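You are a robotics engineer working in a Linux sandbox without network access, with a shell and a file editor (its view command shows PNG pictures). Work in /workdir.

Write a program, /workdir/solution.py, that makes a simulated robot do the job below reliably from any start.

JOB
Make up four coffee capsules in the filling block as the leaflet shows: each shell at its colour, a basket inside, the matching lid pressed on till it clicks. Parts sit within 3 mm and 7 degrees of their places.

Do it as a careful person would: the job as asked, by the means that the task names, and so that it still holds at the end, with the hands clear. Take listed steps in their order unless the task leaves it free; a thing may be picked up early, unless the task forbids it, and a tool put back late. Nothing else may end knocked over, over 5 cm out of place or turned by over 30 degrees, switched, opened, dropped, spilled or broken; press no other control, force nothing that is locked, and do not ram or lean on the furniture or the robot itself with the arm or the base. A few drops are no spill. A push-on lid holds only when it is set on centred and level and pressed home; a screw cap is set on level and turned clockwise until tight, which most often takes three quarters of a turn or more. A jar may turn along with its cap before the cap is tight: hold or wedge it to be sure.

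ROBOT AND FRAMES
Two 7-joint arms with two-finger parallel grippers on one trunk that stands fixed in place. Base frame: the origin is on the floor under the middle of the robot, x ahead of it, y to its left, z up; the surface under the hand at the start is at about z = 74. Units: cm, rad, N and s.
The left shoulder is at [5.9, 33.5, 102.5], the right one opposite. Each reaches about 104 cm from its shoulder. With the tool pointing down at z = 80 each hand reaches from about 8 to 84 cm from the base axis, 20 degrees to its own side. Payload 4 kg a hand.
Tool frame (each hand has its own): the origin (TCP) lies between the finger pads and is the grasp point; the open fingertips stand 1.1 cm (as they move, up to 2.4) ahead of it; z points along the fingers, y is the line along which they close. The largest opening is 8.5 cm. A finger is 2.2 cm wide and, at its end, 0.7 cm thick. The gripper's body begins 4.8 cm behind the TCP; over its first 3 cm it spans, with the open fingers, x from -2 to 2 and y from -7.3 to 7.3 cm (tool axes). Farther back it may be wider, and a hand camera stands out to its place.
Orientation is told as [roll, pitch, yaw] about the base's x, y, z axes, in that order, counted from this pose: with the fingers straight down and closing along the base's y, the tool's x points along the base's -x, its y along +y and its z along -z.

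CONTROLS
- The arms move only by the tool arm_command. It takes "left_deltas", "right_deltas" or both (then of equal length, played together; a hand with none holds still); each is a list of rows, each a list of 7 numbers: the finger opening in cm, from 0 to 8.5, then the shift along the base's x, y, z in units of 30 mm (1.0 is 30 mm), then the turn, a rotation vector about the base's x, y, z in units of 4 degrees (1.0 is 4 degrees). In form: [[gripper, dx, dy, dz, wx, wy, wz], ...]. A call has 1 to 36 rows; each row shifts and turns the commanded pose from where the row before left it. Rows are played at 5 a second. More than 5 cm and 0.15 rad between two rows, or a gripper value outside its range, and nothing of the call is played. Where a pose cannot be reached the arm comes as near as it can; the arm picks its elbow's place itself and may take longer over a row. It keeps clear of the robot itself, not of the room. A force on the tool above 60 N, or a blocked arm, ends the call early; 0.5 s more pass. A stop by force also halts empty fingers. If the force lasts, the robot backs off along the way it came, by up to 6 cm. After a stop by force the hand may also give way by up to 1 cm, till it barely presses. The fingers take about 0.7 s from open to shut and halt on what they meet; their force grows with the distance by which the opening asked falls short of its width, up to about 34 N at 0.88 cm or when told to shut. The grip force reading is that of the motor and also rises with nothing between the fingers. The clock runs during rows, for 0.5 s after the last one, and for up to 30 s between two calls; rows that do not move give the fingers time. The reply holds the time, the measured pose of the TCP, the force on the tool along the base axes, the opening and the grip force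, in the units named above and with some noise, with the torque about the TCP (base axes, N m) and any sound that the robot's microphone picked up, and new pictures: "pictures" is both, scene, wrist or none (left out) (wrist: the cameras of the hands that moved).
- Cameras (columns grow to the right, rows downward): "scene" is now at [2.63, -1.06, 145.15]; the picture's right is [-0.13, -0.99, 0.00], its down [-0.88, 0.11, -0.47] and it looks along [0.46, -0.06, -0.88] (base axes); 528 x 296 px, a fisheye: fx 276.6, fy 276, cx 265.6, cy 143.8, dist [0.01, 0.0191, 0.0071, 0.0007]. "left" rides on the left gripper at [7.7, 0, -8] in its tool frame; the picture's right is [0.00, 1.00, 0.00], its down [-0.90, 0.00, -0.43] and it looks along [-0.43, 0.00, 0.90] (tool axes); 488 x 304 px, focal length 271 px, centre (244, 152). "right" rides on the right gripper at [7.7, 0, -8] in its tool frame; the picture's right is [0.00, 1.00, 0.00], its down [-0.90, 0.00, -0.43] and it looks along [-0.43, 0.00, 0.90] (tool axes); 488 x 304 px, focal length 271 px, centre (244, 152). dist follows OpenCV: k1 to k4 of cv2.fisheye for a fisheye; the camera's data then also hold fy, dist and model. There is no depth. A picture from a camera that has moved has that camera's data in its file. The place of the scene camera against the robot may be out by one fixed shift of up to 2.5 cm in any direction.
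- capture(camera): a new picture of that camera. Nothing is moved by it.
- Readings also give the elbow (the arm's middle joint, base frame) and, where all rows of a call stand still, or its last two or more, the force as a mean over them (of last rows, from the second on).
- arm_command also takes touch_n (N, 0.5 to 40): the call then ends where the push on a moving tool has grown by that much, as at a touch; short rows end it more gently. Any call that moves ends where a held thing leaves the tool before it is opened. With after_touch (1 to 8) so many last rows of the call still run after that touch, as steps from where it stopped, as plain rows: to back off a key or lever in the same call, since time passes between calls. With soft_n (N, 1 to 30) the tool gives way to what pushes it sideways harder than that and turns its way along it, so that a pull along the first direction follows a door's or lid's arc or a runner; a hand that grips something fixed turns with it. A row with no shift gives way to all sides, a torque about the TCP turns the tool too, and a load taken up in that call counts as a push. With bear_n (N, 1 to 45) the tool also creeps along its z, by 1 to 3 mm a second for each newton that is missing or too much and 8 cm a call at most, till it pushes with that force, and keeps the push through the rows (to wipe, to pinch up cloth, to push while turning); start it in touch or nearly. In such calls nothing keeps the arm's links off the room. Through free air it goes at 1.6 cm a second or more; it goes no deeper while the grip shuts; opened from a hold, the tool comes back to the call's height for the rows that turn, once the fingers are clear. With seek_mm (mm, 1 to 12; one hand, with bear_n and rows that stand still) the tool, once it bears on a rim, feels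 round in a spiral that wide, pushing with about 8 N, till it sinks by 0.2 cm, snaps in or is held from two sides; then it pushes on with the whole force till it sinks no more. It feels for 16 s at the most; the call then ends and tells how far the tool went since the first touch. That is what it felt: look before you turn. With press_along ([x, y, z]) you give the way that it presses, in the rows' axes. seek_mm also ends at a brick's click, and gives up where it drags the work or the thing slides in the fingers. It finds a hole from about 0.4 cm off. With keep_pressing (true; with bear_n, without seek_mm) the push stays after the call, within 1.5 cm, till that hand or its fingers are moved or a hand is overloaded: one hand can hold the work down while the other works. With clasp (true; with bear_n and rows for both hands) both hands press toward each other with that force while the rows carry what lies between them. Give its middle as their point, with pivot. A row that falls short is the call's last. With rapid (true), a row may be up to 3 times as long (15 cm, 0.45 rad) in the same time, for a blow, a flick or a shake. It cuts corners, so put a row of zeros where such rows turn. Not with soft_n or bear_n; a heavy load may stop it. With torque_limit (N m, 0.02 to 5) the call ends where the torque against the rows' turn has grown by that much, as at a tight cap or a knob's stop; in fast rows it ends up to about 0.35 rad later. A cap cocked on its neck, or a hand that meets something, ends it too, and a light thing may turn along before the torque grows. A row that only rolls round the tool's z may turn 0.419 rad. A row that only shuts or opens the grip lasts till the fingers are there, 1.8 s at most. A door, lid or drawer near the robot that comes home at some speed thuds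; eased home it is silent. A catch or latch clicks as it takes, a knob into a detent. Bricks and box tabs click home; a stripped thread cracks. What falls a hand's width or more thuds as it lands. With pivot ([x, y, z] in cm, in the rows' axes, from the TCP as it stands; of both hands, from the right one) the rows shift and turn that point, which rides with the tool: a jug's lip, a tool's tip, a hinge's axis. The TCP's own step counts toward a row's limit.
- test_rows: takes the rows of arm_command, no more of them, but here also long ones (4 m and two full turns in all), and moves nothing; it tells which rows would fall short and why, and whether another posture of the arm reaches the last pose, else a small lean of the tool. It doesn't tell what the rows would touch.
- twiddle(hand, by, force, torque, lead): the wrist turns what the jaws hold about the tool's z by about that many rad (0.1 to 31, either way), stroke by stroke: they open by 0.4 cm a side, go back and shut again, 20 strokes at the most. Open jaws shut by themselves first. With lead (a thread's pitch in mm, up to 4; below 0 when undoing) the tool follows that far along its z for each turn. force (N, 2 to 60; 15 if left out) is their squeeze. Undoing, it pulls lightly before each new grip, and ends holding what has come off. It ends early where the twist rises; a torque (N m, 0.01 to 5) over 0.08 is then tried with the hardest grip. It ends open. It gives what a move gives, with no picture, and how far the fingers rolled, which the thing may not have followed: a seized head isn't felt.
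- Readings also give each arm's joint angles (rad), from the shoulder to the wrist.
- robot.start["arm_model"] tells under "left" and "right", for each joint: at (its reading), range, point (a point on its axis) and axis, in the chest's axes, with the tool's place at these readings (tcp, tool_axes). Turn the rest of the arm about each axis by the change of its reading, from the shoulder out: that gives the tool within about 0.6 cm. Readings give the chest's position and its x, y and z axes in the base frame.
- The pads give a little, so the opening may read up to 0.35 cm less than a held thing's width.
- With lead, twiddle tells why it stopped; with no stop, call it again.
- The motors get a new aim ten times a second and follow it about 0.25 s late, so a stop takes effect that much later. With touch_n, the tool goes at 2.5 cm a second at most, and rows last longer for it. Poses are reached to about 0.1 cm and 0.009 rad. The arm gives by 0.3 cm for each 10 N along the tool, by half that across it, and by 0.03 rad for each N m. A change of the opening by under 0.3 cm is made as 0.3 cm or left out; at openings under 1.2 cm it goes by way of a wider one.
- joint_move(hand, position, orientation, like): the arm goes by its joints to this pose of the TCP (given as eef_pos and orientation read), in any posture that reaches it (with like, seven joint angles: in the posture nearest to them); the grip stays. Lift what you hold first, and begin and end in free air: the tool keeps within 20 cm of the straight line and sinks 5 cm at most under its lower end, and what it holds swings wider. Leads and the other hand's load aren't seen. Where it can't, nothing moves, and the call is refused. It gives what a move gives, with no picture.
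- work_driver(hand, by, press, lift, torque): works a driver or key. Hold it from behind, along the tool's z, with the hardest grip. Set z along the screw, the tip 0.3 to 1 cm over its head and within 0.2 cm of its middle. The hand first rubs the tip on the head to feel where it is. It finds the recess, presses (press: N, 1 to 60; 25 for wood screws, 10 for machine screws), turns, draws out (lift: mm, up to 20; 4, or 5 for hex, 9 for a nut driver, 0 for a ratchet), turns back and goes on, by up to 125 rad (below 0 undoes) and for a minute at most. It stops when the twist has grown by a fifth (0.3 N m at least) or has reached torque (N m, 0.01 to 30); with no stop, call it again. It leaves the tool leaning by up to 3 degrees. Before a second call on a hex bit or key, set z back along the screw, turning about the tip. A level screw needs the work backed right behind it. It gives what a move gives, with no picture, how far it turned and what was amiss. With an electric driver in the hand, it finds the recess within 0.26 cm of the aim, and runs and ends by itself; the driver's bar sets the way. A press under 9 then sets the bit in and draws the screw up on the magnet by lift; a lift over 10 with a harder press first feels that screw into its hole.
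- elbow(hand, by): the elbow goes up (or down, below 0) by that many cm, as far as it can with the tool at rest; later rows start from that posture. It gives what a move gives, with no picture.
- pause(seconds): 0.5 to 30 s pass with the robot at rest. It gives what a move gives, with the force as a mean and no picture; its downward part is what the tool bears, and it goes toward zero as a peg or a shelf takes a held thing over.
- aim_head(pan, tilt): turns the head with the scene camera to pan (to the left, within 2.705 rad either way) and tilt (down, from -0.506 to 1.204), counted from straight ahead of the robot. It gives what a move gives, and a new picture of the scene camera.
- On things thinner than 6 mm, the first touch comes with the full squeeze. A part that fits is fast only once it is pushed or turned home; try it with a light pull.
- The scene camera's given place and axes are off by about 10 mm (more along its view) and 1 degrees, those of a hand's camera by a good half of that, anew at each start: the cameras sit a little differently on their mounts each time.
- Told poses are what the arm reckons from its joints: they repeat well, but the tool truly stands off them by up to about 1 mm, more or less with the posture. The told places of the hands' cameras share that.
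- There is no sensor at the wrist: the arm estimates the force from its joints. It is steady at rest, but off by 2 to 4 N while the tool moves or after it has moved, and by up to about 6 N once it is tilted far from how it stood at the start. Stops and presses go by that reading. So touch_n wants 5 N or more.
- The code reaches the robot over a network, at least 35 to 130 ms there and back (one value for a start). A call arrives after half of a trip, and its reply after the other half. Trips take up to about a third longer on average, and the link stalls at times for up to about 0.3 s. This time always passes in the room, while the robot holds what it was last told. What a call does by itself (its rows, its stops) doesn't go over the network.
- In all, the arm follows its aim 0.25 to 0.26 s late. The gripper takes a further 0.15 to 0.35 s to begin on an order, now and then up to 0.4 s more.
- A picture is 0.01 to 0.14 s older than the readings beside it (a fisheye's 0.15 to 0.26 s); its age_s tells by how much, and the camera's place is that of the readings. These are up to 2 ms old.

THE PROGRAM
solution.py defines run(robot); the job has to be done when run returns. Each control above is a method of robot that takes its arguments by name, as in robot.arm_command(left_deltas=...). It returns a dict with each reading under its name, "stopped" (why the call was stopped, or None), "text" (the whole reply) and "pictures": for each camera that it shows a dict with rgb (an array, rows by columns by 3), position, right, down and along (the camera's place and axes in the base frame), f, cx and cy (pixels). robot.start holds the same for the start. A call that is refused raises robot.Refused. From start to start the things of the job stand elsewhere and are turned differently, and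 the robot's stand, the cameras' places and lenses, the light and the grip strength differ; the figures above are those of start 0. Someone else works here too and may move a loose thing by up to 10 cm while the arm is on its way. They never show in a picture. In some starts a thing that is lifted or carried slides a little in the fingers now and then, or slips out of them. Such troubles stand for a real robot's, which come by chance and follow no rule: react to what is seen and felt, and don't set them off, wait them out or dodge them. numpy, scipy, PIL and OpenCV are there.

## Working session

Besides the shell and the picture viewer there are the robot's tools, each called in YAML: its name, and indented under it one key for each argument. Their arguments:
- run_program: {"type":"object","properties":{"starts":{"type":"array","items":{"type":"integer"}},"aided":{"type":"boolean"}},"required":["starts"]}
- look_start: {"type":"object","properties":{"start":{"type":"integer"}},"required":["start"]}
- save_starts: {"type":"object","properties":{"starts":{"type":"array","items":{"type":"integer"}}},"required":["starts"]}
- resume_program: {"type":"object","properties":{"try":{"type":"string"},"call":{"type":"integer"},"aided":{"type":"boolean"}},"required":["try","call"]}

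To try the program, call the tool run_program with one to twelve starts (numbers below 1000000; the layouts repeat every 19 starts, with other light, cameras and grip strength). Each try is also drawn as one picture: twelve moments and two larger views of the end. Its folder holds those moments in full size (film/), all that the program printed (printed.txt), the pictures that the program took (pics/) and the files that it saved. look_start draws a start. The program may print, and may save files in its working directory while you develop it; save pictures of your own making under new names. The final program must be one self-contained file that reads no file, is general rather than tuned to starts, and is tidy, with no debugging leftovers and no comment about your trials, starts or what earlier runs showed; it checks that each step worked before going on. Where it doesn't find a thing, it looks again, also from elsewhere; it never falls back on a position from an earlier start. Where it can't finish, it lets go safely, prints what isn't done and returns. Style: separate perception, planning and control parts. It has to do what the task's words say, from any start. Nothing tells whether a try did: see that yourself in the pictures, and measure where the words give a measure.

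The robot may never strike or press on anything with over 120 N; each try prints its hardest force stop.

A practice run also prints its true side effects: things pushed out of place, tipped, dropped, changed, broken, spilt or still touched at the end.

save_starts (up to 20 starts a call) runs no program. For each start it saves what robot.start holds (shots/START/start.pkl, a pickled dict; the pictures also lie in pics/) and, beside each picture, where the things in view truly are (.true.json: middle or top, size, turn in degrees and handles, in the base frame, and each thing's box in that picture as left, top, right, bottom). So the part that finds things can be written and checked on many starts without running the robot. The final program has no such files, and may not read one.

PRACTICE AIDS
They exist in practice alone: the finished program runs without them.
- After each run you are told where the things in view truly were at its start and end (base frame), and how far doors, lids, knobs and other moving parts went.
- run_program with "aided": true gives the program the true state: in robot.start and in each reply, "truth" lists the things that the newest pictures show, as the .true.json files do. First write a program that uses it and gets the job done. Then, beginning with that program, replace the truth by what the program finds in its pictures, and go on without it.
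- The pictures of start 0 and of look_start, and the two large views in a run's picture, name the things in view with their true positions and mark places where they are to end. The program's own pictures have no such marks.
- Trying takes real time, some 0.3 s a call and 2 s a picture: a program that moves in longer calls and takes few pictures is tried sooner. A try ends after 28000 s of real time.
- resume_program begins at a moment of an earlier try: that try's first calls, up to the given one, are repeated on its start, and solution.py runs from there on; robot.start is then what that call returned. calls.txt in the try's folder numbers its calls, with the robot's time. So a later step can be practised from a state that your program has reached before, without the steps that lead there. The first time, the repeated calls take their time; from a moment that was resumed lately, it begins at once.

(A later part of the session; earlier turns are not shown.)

run_program:
  starts: [314,315,316,317,318,319,320,321,322,323,324,325]

```text
start 314: the program ran to its end; ended at 565 s after 357 calls; force stops 0; side effects: none; picture: runs/037_start314/film.png
truly, at the start (base frame, cm): filling block middle [51.0, 4.5, 75.7], turned -90.0 degrees; red capsule shell middle [63.6, 24.2, 75.8], turned -172.0 degrees; filled coffee basket middle [61.9, 5.1, 76.2], turned -1.0 degrees; yellow capsule shell middle [55.0, 28.7, 75.8], turned 6.0 degrees; filled coffee basket middle [61.4, 11.7, 76.2], turned -4.0 degrees; green capsule shell middle [65.2, 36.8, 75.8], turned 132.0 degrees; filled coffee basket middle [65.3, -5.1, 76.2], turned 98.0 degrees; blue capsule shell middle [38.0, 28.8, 75.8], turned -89.0 degrees; filled coffee basket middle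 [66.3, -16.1, 76.2], turned -134.0 degrees; red capsule lid middle [42.7, -28.1, 75.0], turned 145.0 degrees; yellow capsule lid middle [66.5, -37.1, 75.0], turned 45.0 degrees; green capsule lid middle [39.1, -14.9, 75.0], turned -94.0 degrees; blue capsule lid middle [52.0, -20.2, 75.0], turned -165.0 degrees
truly, at the end (base frame, cm): filling block middle [51.0, 4.5, 75.7], turned -90.0 degrees; red capsule shell middle [51.3, 15.8, 77.4], turned -162.0 degrees; filled coffee basket middle [51.1, 8.2, 78.0], turned -3.0 degrees; yellow capsule shell middle [51.2, 8.3, 77.4], turned 18.0 degrees; filled coffee basket middle [51.3, 15.8, 78.0], turned -3.0 degrees; green capsule shell middle [51.2, 0.7, 77.4], turned 135.0 degrees; blue capsule shell middle [51.2, -6.7, 77.4], turned -74.0 degrees; filled coffee basket middle [51.1, -6.7, 78.0], turned -118.0 degrees; red capsule lid middle [51.3, 15.8, 79.8], turned -169.0 degrees; yellow capsule lid middle [51.2, 8.3, 79.6], turned 98.0 degrees; green capsule lid middle [51.2, 0.7, 79.6], turned -92.0 degrees; blue capsule lid middle [51.2, -6.7, 79.6], turned -149.0 degrees
basket of the blue capsule: it has moved
all four capsules are made up

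start 315: the program ran to its end; ended at 614 s after 369 calls; force stops 0; side effects: none; picture: runs/037_start315/film.png
truly, at the start (base frame, cm): filling block middle [49.5, 7.9, 75.7], turned -93.0 degrees; red capsule shell middle [45.7, 30.0, 75.8], turned 36.0 degrees; filled coffee basket middle [69.1, 25.4, 76.2], turned 11.0 degrees; yellow capsule shell middle [29.8, 15.1, 75.8], turned -158.0 degrees; filled coffee basket middle [66.7, 18.2, 76.2], turned -27.0 degrees; green capsule shell middle [62.0, 32.5, 75.8], turned -161.0 degrees; filled coffee basket middle [60.3, 17.8, 76.2], turned 81.0 degrees; blue capsule shell middle [56.5, 48.8, 75.8], turned -47.0 degrees; filled coffee basket middle [65.7, 6.1, 76.2], turned 37.0 degrees; red capsule lid middle [31.3, -21.8, 75.0], turned 154.0 degrees; yellow capsule lid middle [62.9, -25.8, 75.0], turned 123.0 degrees; green capsule lid middle [26.0, -2.0, 75.0], turned -96.0 degrees; blue capsule lid middle [63.1, -14.3, 75.0], turned -104.0 degrees; leaflet middle [84.6, 10.9, 87.3], turned -94.0 degrees
truly, at the end (base frame, cm): filling block middle [49.5, 7.9, 75.7], turned -93.0 degrees; red capsule shell middle [50.5, 19.1, 77.4], turned 42.0 degrees; filled coffee basket middle [49.1, -3.4, 78.0], turned -22.0 degrees; yellow capsule shell middle [50.1, 11.7, 77.4], turned -130.0 degrees; green capsule shell middle [49.6, 4.0, 77.4], turned -161.0 degrees; blue capsule shell middle [49.1, -3.4, 77.4], turned -64.0 degrees; red capsule lid middle [50.5, 19.1, 79.6], turned 179.0 degrees; yellow capsule lid middle [50.1, 11.7, 79.6], turned 173.0 degrees; green capsule lid middle [49.6, 4.0, 79.8], turned -56.0 degrees; blue capsule lid middle [49.1, -3.4, 79.6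], turned -133.0 degrees
shell of the yellow capsule: it has moved
all four capsules are made up

start 316: the program ran to its end; ended at 584 s after 358 calls; force stops 0; side effects: none; picture: runs/037_start316/film.png
truly, at the start (base frame, cm): filling block middle [53.4, 0.3, 75.7], turned -95.0 degrees; red capsule shell middle [57.5, 23.3, 75.8], turned -120.0 degrees; filled coffee basket middle [66.5, 12.2, 76.2], turned 103.0 degrees; yellow capsule shell middle [45.6, 27.1, 75.8], turned 93.0 degrees; filled coffee basket middle [74.6, 15.7, 76.2], turned 162.0 degrees; green capsule shell middle [65.7, 30.0, 75.8], turned 110.0 degrees; filled coffee basket middle [68.0, 6.0, 76.2], turned -86.0 degrees; blue capsule shell middle [45.8, 39.0, 75.8], turned 9.0 degrees; filled coffee basket middle [74.6, -5.5, 76.2], turned 17.0 degrees; red capsule lid middle [43.2, -27.6, 75.0], turned 19.0 degrees; yellow capsule lid middle [62.6, -34.7, 75.0], turned -132.0 degrees; green capsule lid middle [38.6, -17.4, 75.0], turned 97.0 degrees; blue capsule lid middle [72.2, -21.7, 75.0], turned 92.0 degrees
truly, at the end (base frame, cm): filling block middle [53.4, 0.3, 75.7], turned -95.0 degrees; yellow capsule shell middle [54.0, 4.1, 77.4], turned 104.0 degrees; filled coffee basket middle [52.8, -10.9, 78.0], turned 133.0 degrees; green capsule shell middle [53.3, -3.4, 77.4], turned 108.0 degrees; filled coffee basket middle [54.0, 4.2, 78.0], turned -94.0 degrees; blue capsule shell middle [52.8, -10.9, 77.4], turned 3.0 degrees; filled coffee basket middle [53.4, -3.4, 78.0], turned 27.0 degrees; red capsule lid middle [54.7, 11.5, 79.6], turned 58.0 degrees; yellow capsule lid middle [54.0, 4.1, 79.6], turned -81.0 degrees; green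 capsule lid middle [53.3, -3.4, 79.6], turned 105.0 degrees; blue capsule lid middle [52.8, -10.9, 79.6], turned 108.0 degrees
basket of the yellow capsule: it has moved
all four capsules are made up

start 317: the program ran to its end; ended at 595 s after 351 calls; force stops 0; side effects: none; picture: runs/037_start317/film.png
truly, at the start (base frame, cm): filling block middle [52.5, 9.5, 75.7], turned -92.0 degrees; red capsule shell middle [57.0, 32.6, 75.8], turned -106.0 degrees; filled coffee basket middle [66.0, 28.0, 76.2], turned -108.0 degrees; yellow capsule shell middle [31.2, 26.6, 75.8], turned 23.0 degrees; filled coffee basket middle [62.6, 19.1, 76.2], turned -175.0 degrees; green capsule shell middle [40.4, 27.5, 75.8], turned -34.0 degrees; filled coffee basket middle [65.2, 8.5, 76.2], turned 100.0 degrees; blue capsule shell middle [49.4, 52.8, 75.8], turned 67.0 degrees; filled coffee basket middle [63.1, -10.9, 76.2], turned -114.0 degrees; red capsule lid middle [42.1, -20.9, 75.0], turned -107.0 degrees; yellow capsule lid middle [51.8, -28.3, 75.0], turned 48.0 degrees; green capsule lid middle [35.9, -1.2, 75.0], turned -161.0 degrees; blue capsule lid middle [51.0, -12.1, 75.0], turned 160.0 degrees; leaflet middle [86.4, 2.0, 87.3], turned -96.0 degrees
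truly, at the end (base frame, cm): filling block middle [52.5, 9.5, 75.7], turned -92.0 degrees; red capsule shell middle [53.1, 20.7, 77.4], turned -103.0 degrees; filled coffee basket middle [52.5, -1.7, 78.0], turned -140.0 degrees; yellow capsule shell middle [52.8, 13.3, 77.4], turned 45.0 degrees; green capsule shell middle [52.7, 5.8, 77.4], turned -20.0 degrees; blue capsule shell middle [52.6, -1.7, 77.4], turned 46.0 degrees; red capsule lid middle [53.1, 20.7, 79.6], turned -71.0 degrees; yellow capsule lid middle [52.8, 13.3, 79.6], turned 97.0 degrees; green capsule lid middle [52.7, 5.8, 79.6], turned -143.0 degrees; blue capsule lid middle [52.5, -1.6, 79.8], turned 157.0 degrees
all four capsules are made up

start 318: the program ran to its end; ended at 553 s after 350 calls; force stops 0; side effects: none; picture: runs/037_start318/film.png
truly, at the start (base frame, cm): filling block middle [52.2, 5.0, 75.7], turned -90.0 degrees; red capsule shell middle [59.7, 31.2, 75.8], turned 1.0 degrees; filled coffee basket middle [62.6, 15.4, 76.2], turned 57.0 degrees; yellow capsule shell middle [41.9, 19.6, 75.8], turned -58.0 degrees; filled coffee basket middle [62.2, 6.8, 76.2], turned -101.0 degrees; green capsule shell middle [52.6, 46.7, 75.8], turned 64.0 degrees; filled coffee basket middle [61.3, -3.1, 76.2], turned -86.0 degrees; blue capsule shell middle [36.3, 34.7, 75.8], turned 25.0 degrees; filled coffee basket middle [70.2, 8.3, 76.2], turned 109.0 degrees; red capsule lid middle [46.6, -23.2, 75.0], turned 178.0 degrees; yellow capsule lid middle [48.6, -31.3, 75.0], turned 72.0 degrees; green capsule lid middle [36.8, -2.9, 75.0], turned -7.0 degrees; blue capsule lid middle [62.7, -22.1, 75.0], turned 157.0 degrees
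truly, at the end (base frame, cm): filling block middle [52.2, 5.0, 75.7], turned -90.0 degrees; yellow capsule shell middle [52.5, 8.8, 77.4], turned -30.0 degrees; filled coffee basket middle [52.5, 8.8, 78.0], turned -101.0 degrees; green capsule shell middle [52.5, 1.3, 77.4], turned 53.0 degrees; filled coffee basket middle [52.5, 1.4, 78.0], turned -78.0 degrees; blue capsule shell middle [52.5, -6.3, 77.4], turned 28.0 degrees; filled coffee basket middle [52.5, -6.4, 78.0], turned 89.0 degrees; red capsule lid middle [52.6, 16.3, 79.8], turned -144.0 degrees; yellow capsule lid middle [52.5, 8.8, 79.6], turned 118.0 degrees; green capsule lid middle [52.5, 1.3, 79.6], turned -15.0 degrees; blue capsule lid middle [52.5, -6.3, 79.6], turned 176.0 degrees
all four capsules are made up

start 319: the program ran to its end; ended at 559 s after 349 calls; force stops 0; side effects: none; picture: runs/037_start319/film.png
truly, at the start (base frame, cm): filling block middle [58.2, -3.8, 75.7], turned -75.0 degrees; red capsule shell middle [72.7, 24.4, 75.8], turned -19.0 degrees; filled coffee basket middle [74.7, 5.6, 76.2], turned -58.0 degrees; yellow capsule shell middle [42.1, 19.7, 75.8], turned -76.0 degrees; filled coffee basket middle [76.9, -3.7, 76.2], turned -83.0 degrees; green capsule shell middle [63.4, 33.0, 75.8], turned 100.0 degrees; filled coffee basket middle [74.9, -11.3, 76.2], turned 122.0 degrees; blue capsule shell middle [59.8, 23.7, 75.8], turned 25.0 degrees; filled coffee basket middle [72.7, -18.9, 76.2], turned -154.0 degrees; red capsule lid middle [45.0, -29.0, 75.0], turned 15.0 degrees; yellow capsule lid middle [70.4, -38.1, 75.0], turned -86.0 degrees; green capsule lid middle [58.6, -30.9, 75.0], turned 55.0 degrees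; blue capsule lid middle [67.1, -28.7, 75.0], turned -83.0 degrees
truly, at the end (base frame, cm): filling block middle [58.2, -3.8, 75.7], turned -75.0 degrees; red capsule shell middle [55.6, 7.1, 77.4], turned 6.0 degrees; filled coffee basket middle [55.7, 7.0, 78.0], turned -64.0 degrees; yellow capsule shell middle [57.5, -0.1, 77.4], turned -30.0 degrees; filled coffee basket middle [57.6, -0.1, 78.0], turned -83.0 degrees; green capsule shell middle [59.4, -7.3, 77.4], turned 56.0 degrees; filled coffee basket middle [59.4, -7.3, 78.0], turned 130.0 degrees; blue capsule shell middle [61.5, -14.5, 77.4], turned -16.0 degrees; filled coffee basket middle [61.5, -14.5, 78.0], turned -148.0 degrees; red capsule lid middle [55.6, 7.1, 79.6], turned 48.0 degrees; yellow capsule lid middle [57.5, -0.1, 79.6], turned -70.0 degrees; green capsule lid middle [59.4, -7.3, 79.6], turned 73.0 degrees; blue capsule lid middle [61.5, -14.5, 79.8], turned -74.0 degrees
all four capsules are made up

start 320: the program ran to its end; ended at 540 s after 348 calls; force stops 0; side effects: none; picture: runs/037_start320/film.png
truly, at the start (base frame, cm): filling block middle [49.8, 17.6, 75.7], turned -94.0 degrees; red capsule shell middle [65.4, 41.0, 75.8], turned 37.0 degrees; filled coffee basket middle [65.4, 29.6, 76.2], turned -76.0 degrees; yellow capsule shell middle [44.6, 41.5, 75.8], turned -78.0 degrees; filled coffee basket middle [66.5, 20.5, 76.2], turned 51.0 degrees; green capsule shell middle [56.4, 43.5, 75.8], turned -91.0 degrees; filled coffee basket middle [59.1, 6.2, 76.2], turned -92.0 degrees; blue capsule shell middle [56.5, 52.5, 75.8], turned -178.0 degrees; filled coffee basket middle [65.2, 13.7, 76.2], turned 108.0 degrees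; red capsule lid middle [49.3, -14.1, 75.0], turned 4.0 degrees; yellow capsule lid middle [63.4, -22.9, 75.0], turned -101.0 degrees; green capsule lid middle [40.3, -4.7, 75.0], turned -144.0 degrees; blue capsule lid middle [66.9, -2.0, 75.0], turned 178.0 degrees
truly, at the end (base frame, cm): filling block middle [49.8, 17.6, 75.7], turned -94.0 degrees; yellow capsule shell middle [50.4, 21.2, 77.4], turned -88.0 degrees; green capsule shell middle [49.8, 13.8, 77.4], turned -104.0 degrees; blue capsule shell middle [49.3, 6.3, 77.4], turned 165.0 degrees; red capsule lid middle [50.9, 28.7, 79.8], turned 46.0 degrees; yellow capsule lid middle [50.4, 21.2, 79.6], turned -49.0 degrees; green capsule lid middle [49.8, 13.8, 79.6], turned -125.0 degrees; blue capsule lid middle [49.3, 6.4, 79.8], turned 176.0 degrees
all four capsules are made up

start 321: the program ran to its end; ended at 594 s after 371 calls; force stops 0; side effects: none; picture: runs/037_start321/film.png
truly, at the start (base frame, cm): filling block middle [49.5, 6.5, 75.7], turned -86.0 degrees; red capsule shell middle [52.8, 28.8, 75.8], turned -106.0 degrees; filled coffee basket middle [69.5, 20.6, 76.2], turned -77.0 degrees; yellow capsule shell middle [40.2, 27.7, 75.8], turned 2.0 degrees; filled coffee basket middle [62.9, 6.9, 76.2], turned -17.0 degrees; green capsule shell middle [60.5, 38.7, 75.8], turned -32.0 degrees; filled coffee basket middle [67.0, -2.9, 76.2], turned -110.0 degrees; blue capsule shell middle [42.8, 45.1, 75.8], turned 1.0 degrees; filled coffee basket middle [64.8, -10.8, 76.2], turned 19.0 degrees; red capsule lid middle [38.2, -28.4, 75.0], turned 27.0 degrees; yellow capsule lid middle [56.7, -30.4, 75.0], turned 173.0 degrees; green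 capsule lid middle [35.3, -6.5, 75.0], turned -104.0 degrees; blue capsule lid middle [40.4, -15.6, 75.0], turned -95.0 degrees; leaflet middle [88.6, 8.0, 87.3], turned -86.0 degrees
truly, at the end (base frame, cm): filling block middle [49.5, 6.5, 75.7], turned -86.0 degrees; filled coffee basket middle [50.6, -4.8, 78.0], turned -106.0 degrees; yellow capsule shell middle [49.5, 10.2, 77.4], turned 19.0 degrees; green capsule shell middle [50.1, 2.8, 77.4], turned -27.0 degrees; filled coffee basket middle [49.5, 10.2, 78.0], turned -91.0 degrees; blue capsule shell middle [50.6, -4.8, 77.4], turned -5.0 degrees; filled coffee basket middle [50.1, 2.8, 78.0], turned 38.0 degrees; red capsule lid middle [49.0, 17.8, 79.6], turned 73.0 degrees; yellow capsule lid middle [49.5, 10.2, 79.6], turned -151.0 degrees; green capsule lid middle [50.1, 2.8, 79.6], turned -108.0 degrees; blue capsule lid middle [50.6, -4.8, 79.6], turned -89.0 degrees
shell of the red capsule: it has moved
all four capsules are made up

start 322: the program ran to its end; ended at 559 s after 346 calls; force stops 0; side effects: none; picture: runs/037_start322/film.png
truly, at the start (base frame, cm): filling block middle [54.9, 10.4, 75.7], turned -84.0 degrees; red capsule shell middle [58.8, 31.2, 75.8], turned 21.0 degrees; filled coffee basket middle [71.4, 21.2, 76.2], turned 16.0 degrees; yellow capsule shell middle [37.4, 31.3, 75.8], turned -67.0 degrees; filled coffee basket middle [72.6, 14.6, 76.2], turned -99.0 degrees; green capsule shell middle [70.7, 32.3, 75.8], turned -42.0 degrees; filled coffee basket middle [68.6, 4.2, 76.2], turned -83.0 degrees; blue capsule shell middle [43.1, 46.1, 75.8], turned 42.0 degrees; filled coffee basket middle [72.4, -5.8, 76.2],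 turned -56.0 degrees; red capsule lid middle [54.2, -27.6, 75.0], turned -98.0 degrees; yellow capsule lid middle [68.3, -23.7, 75.0], turned -42.0 degrees; green capsule lid middle [36.6, -8.5, 75.0], turned -7.0 degrees; blue capsule lid middle [63.4, -11.4, 75.0], turned -102.0 degrees
truly, at the end (base frame, cm): filling block middle [54.9, 10.4, 75.7], turned -84.0 degrees; red capsule shell middle [54.1, 21.6, 77.4], turned 32.0 degrees; filled coffee basket middle [54.2, 21.6, 78.0], turned 13.0 degrees; yellow capsule shell middle [54.8, 14.1, 77.4], turned -49.0 degrees; filled coffee basket middle [55.6, 6.5, 78.0], turned -116.0 degrees; green capsule shell middle [55.6, 6.6, 77.4], turned -32.0 degrees; filled coffee basket middle [54.8, 14.0, 78.0], turned -79.0 degrees; blue capsule shell middle [56.3, -0.8, 77.4], turned 35.0 degrees; red capsule lid middle [54.1, 21.6, 79.6], turned -52.0 degrees; yellow capsule lid middle [54.8, 14.1, 79.6], turned -11.0 degrees; green capsule lid middle [55.6, 6.6, 79.6], turned -7.0 degrees; blue capsule lid middle [56.3, -0.8, 79.6], turned -90.0 degrees
all four capsules are made up

start 323: the program ran to its end; ended at 584 s after 359 calls; force stops 0; side effects: none; picture: runs/037_start323/film.png
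truly, at the start (base frame, cm): filling block middle [53.6, 1.9, 75.7], turned -91.0 degrees; red capsule shell middle [67.4, 27.6, 75.8], turned -67.0 degrees; filled coffee basket middle [70.4, 11.2, 76.2], turned -30.0 degrees; yellow capsule shell middle [56.2, 26.1, 75.8], turned -11.0 degrees; filled coffee basket middle [63.5, 1.9, 76.2], turned 45.0 degrees; green capsule shell middle [56.1, 37.7, 75.8], turned -93.0 degrees; filled coffee basket middle [72.8, -2.4, 76.2], turned -63.0 degrees; blue capsule shell middle [37.5, 24.2, 75.8], turned 18.0 degrees; filled coffee basket middle [70.2, -14.5, 76.2], turned -112.0 degrees; red capsule lid middle [53.6, -27.8, 75.0], turned 85.0 degrees; yellow capsule lid middle [64.7, -33.1, 75.0], turned 121.0 degrees; green capsule lid middle [37.8, -19.7, 75.0], turned -91.0 degrees; blue capsule lid middle [67.3, -22.3, 75.0], turned -48.0 degrees
truly, at the end (base frame, cm): filling block middle [53.6, 1.9, 75.7], turned -91.0 degrees; red capsule shell middle [54.1, 13.1, 77.4], turned -61.0 degrees; filled coffee basket middle [54.0, 5.6, 78.0], turned -41.0 degrees; yellow capsule shell middle [54.0, 5.6, 77.4], turned 0.0 degrees; filled coffee basket middle [54.0, 13.1, 78.0], turned 51.0 degrees; green capsule shell middle [53.8, -1.8, 77.4], turned -93.0 degrees; filled coffee basket middle [53.8, -1.9, 78.0], turned -73.0 degrees; blue capsule shell middle [53.7, -9.4, 77.4], turned 40.0 degrees; filled coffee basket middle [53.7, -9.3, 78.0], turned -101.0 degrees; red capsule lid middle [54.1, 13.1, 79.6], turned 128.0 degrees; yellow capsule lid middle [54.0, 5.6, 79.6], turned 153.0 degrees; green capsule lid middle [53.8, -1.8, 79.8], turned -81.0 degrees; blue capsule lid middle [53.7, -9.4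, 79.6], turned -66.0 degrees
shell of the yellow capsule: it has moved
all four capsules are made up

start 324: the program ran to its end; ended at 593 s after 368 calls; force stops 0; side effects: none; picture: runs/037_start324/film.png
truly, at the start (base frame, cm): filling block middle [59.3, 9.9, 75.7], turned -94.0 degrees; red capsule shell middle [64.7, 36.4, 75.8], turned -80.0 degrees; filled coffee basket middle [74.9, 28.3, 76.2], turned -46.0 degrees; yellow capsule shell middle [46.1, 19.9, 75.8], turned 163.0 degrees; filled coffee basket middle [70.0, 13.9, 76.2], turned 32.0 degrees; green capsule shell middle [77.5, 41.4, 75.8], turned -164.0 degrees; filled coffee basket middle [76.0, 6.4, 76.2], turned -79.0 degrees; blue capsule shell middle [43.7, 33.2, 75.8], turned 80.0 degrees; filled coffee basket middle [69.4, 4.0, 76.2], turned -143.0 degrees; red capsule lid middle [48.2, -16.6, 75.0], turned 15.0 degrees; yellow capsule lid middle [47.8, -26.0, 75.0], turned 126.0 degrees; green capsule lid middle [40.4, -7.7, 75.0], turned 21.0 degrees; blue capsule lid middle [57.8, -12.2, 75.0], turned -171.0 degrees
truly, at the end (base frame, cm): filling block middle [59.3, 9.9, 75.7], turned -94.0 degrees; red capsule shell middle [60.4, 21.2, 77.4], turned -84.0 degrees; filled coffee basket middle [58.9, -1.2, 78.0], turned -75.0 degrees; yellow capsule shell middle [59.9, 13.7, 77.4], turned -175.0 degrees; green capsule shell middle [59.4, 6.1, 77.4], turned -167.0 degrees; blue capsule shell middle [58.8, -1.3, 77.4], turned 81.0 degrees; red capsule lid middle [60.4, 21.2, 79.8], turned 57.0 degrees; yellow capsule lid middle [59.9, 13.7, 79.6], turned 163.0 degrees; green capsule lid middle [59.4, 6.1, 79.8], turned 39.0 degrees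; blue capsule lid middle [58.8, -1.3, 79.6], turned -163.0 degrees
lid of the green capsule: the lid is not between the fingers
all four capsules are made up

start 325: the program ran to its end; ended at 577 s after 356 calls; force stops 0; side effects: none; picture: runs/037_start325/film.png
truly, at the start (base frame, cm): filling block middle [51.0, 15.7, 75.7], turned -87.0 degrees; red capsule shell middle [52.2, 36.2, 75.8], turned -2.0 degrees; filled coffee basket middle [62.2, 27.6, 76.2], turned -108.0 degrees; yellow capsule shell middle [36.1, 19.9, 75.8], turned 34.0 degrees; filled coffee basket middle [70.0, 21.8, 76.2], turned -161.0 degrees; green capsule shell middle [62.2, 35.0, 75.8], turned -84.0 degrees; filled coffee basket middle [62.8, 15.3, 76.2], turned -69.0 degrees; blue capsule shell middle [43.4, 43.2, 75.8], turned 16.0 degrees; filled coffee basket middle [63.4, -1.9, 76.2], turned -154.0 degrees; red capsule lid middle [35.0, -18.3, 75.0], turned 18.0 degrees; yellow capsule lid middle [63.7, -16.7, 75.0], turned -4.0 degrees; green capsule lid middle [41.6, -9.1, 75.0], turned -80.0 degrees; blue capsule lid middle [56.3, -10.4, 75.0], turned 87.0 degrees; leaflet middle [88.3, 12.9, 87.3], turned -91.0 degrees
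truly, at the end (base frame, cm): filling block middle [51.0, 15.7, 75.7], turned -87.0 degrees; red capsule shell middle [50.8, 27.0, 77.4], turned 3.0 degrees; yellow capsule shell middle [51.1, 19.4, 77.4], turned 64.0 degrees; filled coffee basket middle [52.0, 4.6, 78.0], turned 177.0 degrees; green capsule shell middle [51.5, 11.9, 77.4], turned -76.0 degrees; blue capsule shell middle [52.0, 4.5, 77.4], turned 9.0 degrees; red capsule lid middle [50.8, 27.0, 79.6], turned 76.0 degrees; yellow capsule lid middle [51.1, 19.4, 79.6], turned 41.0 degrees; green capsule lid middle [51.5, 12.0, 79.8], turned -54.0 degrees; blue capsule lid middle [52.0, 4.5, 79.6], turned 102.0 degrees
all four capsules are made up
```

```bash
cd /workdir; cat > tools/ends.py <<'EOF'
import sys,glob,cv2,numpy as np
ims=[]
for pre in sys.argv[1:]:
    for d in sorted(glob.glob(f'runs/{pre}_start*')):
        im=cv2.imread(sorted(glob.glob(d+'/film/*.png'))[-1]);im=cv2.resize(im,(396,222),interpolation=cv2.INTER_AREA)
        cv2.putText(im,d.split('start')[1],(4,215),0,.6,(0,0,255),2);ims.append(im)
while len(ims)%4: ims.append(ims[0]*0)
cv2.imwrite('/tmp/ends.png',np.vstack([np.hstack(ims[i:i+4]) for i in range(0,len(ims),4)]))
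EOF
python3 tools/ends.py 036 037
```

```text
(no output)
```

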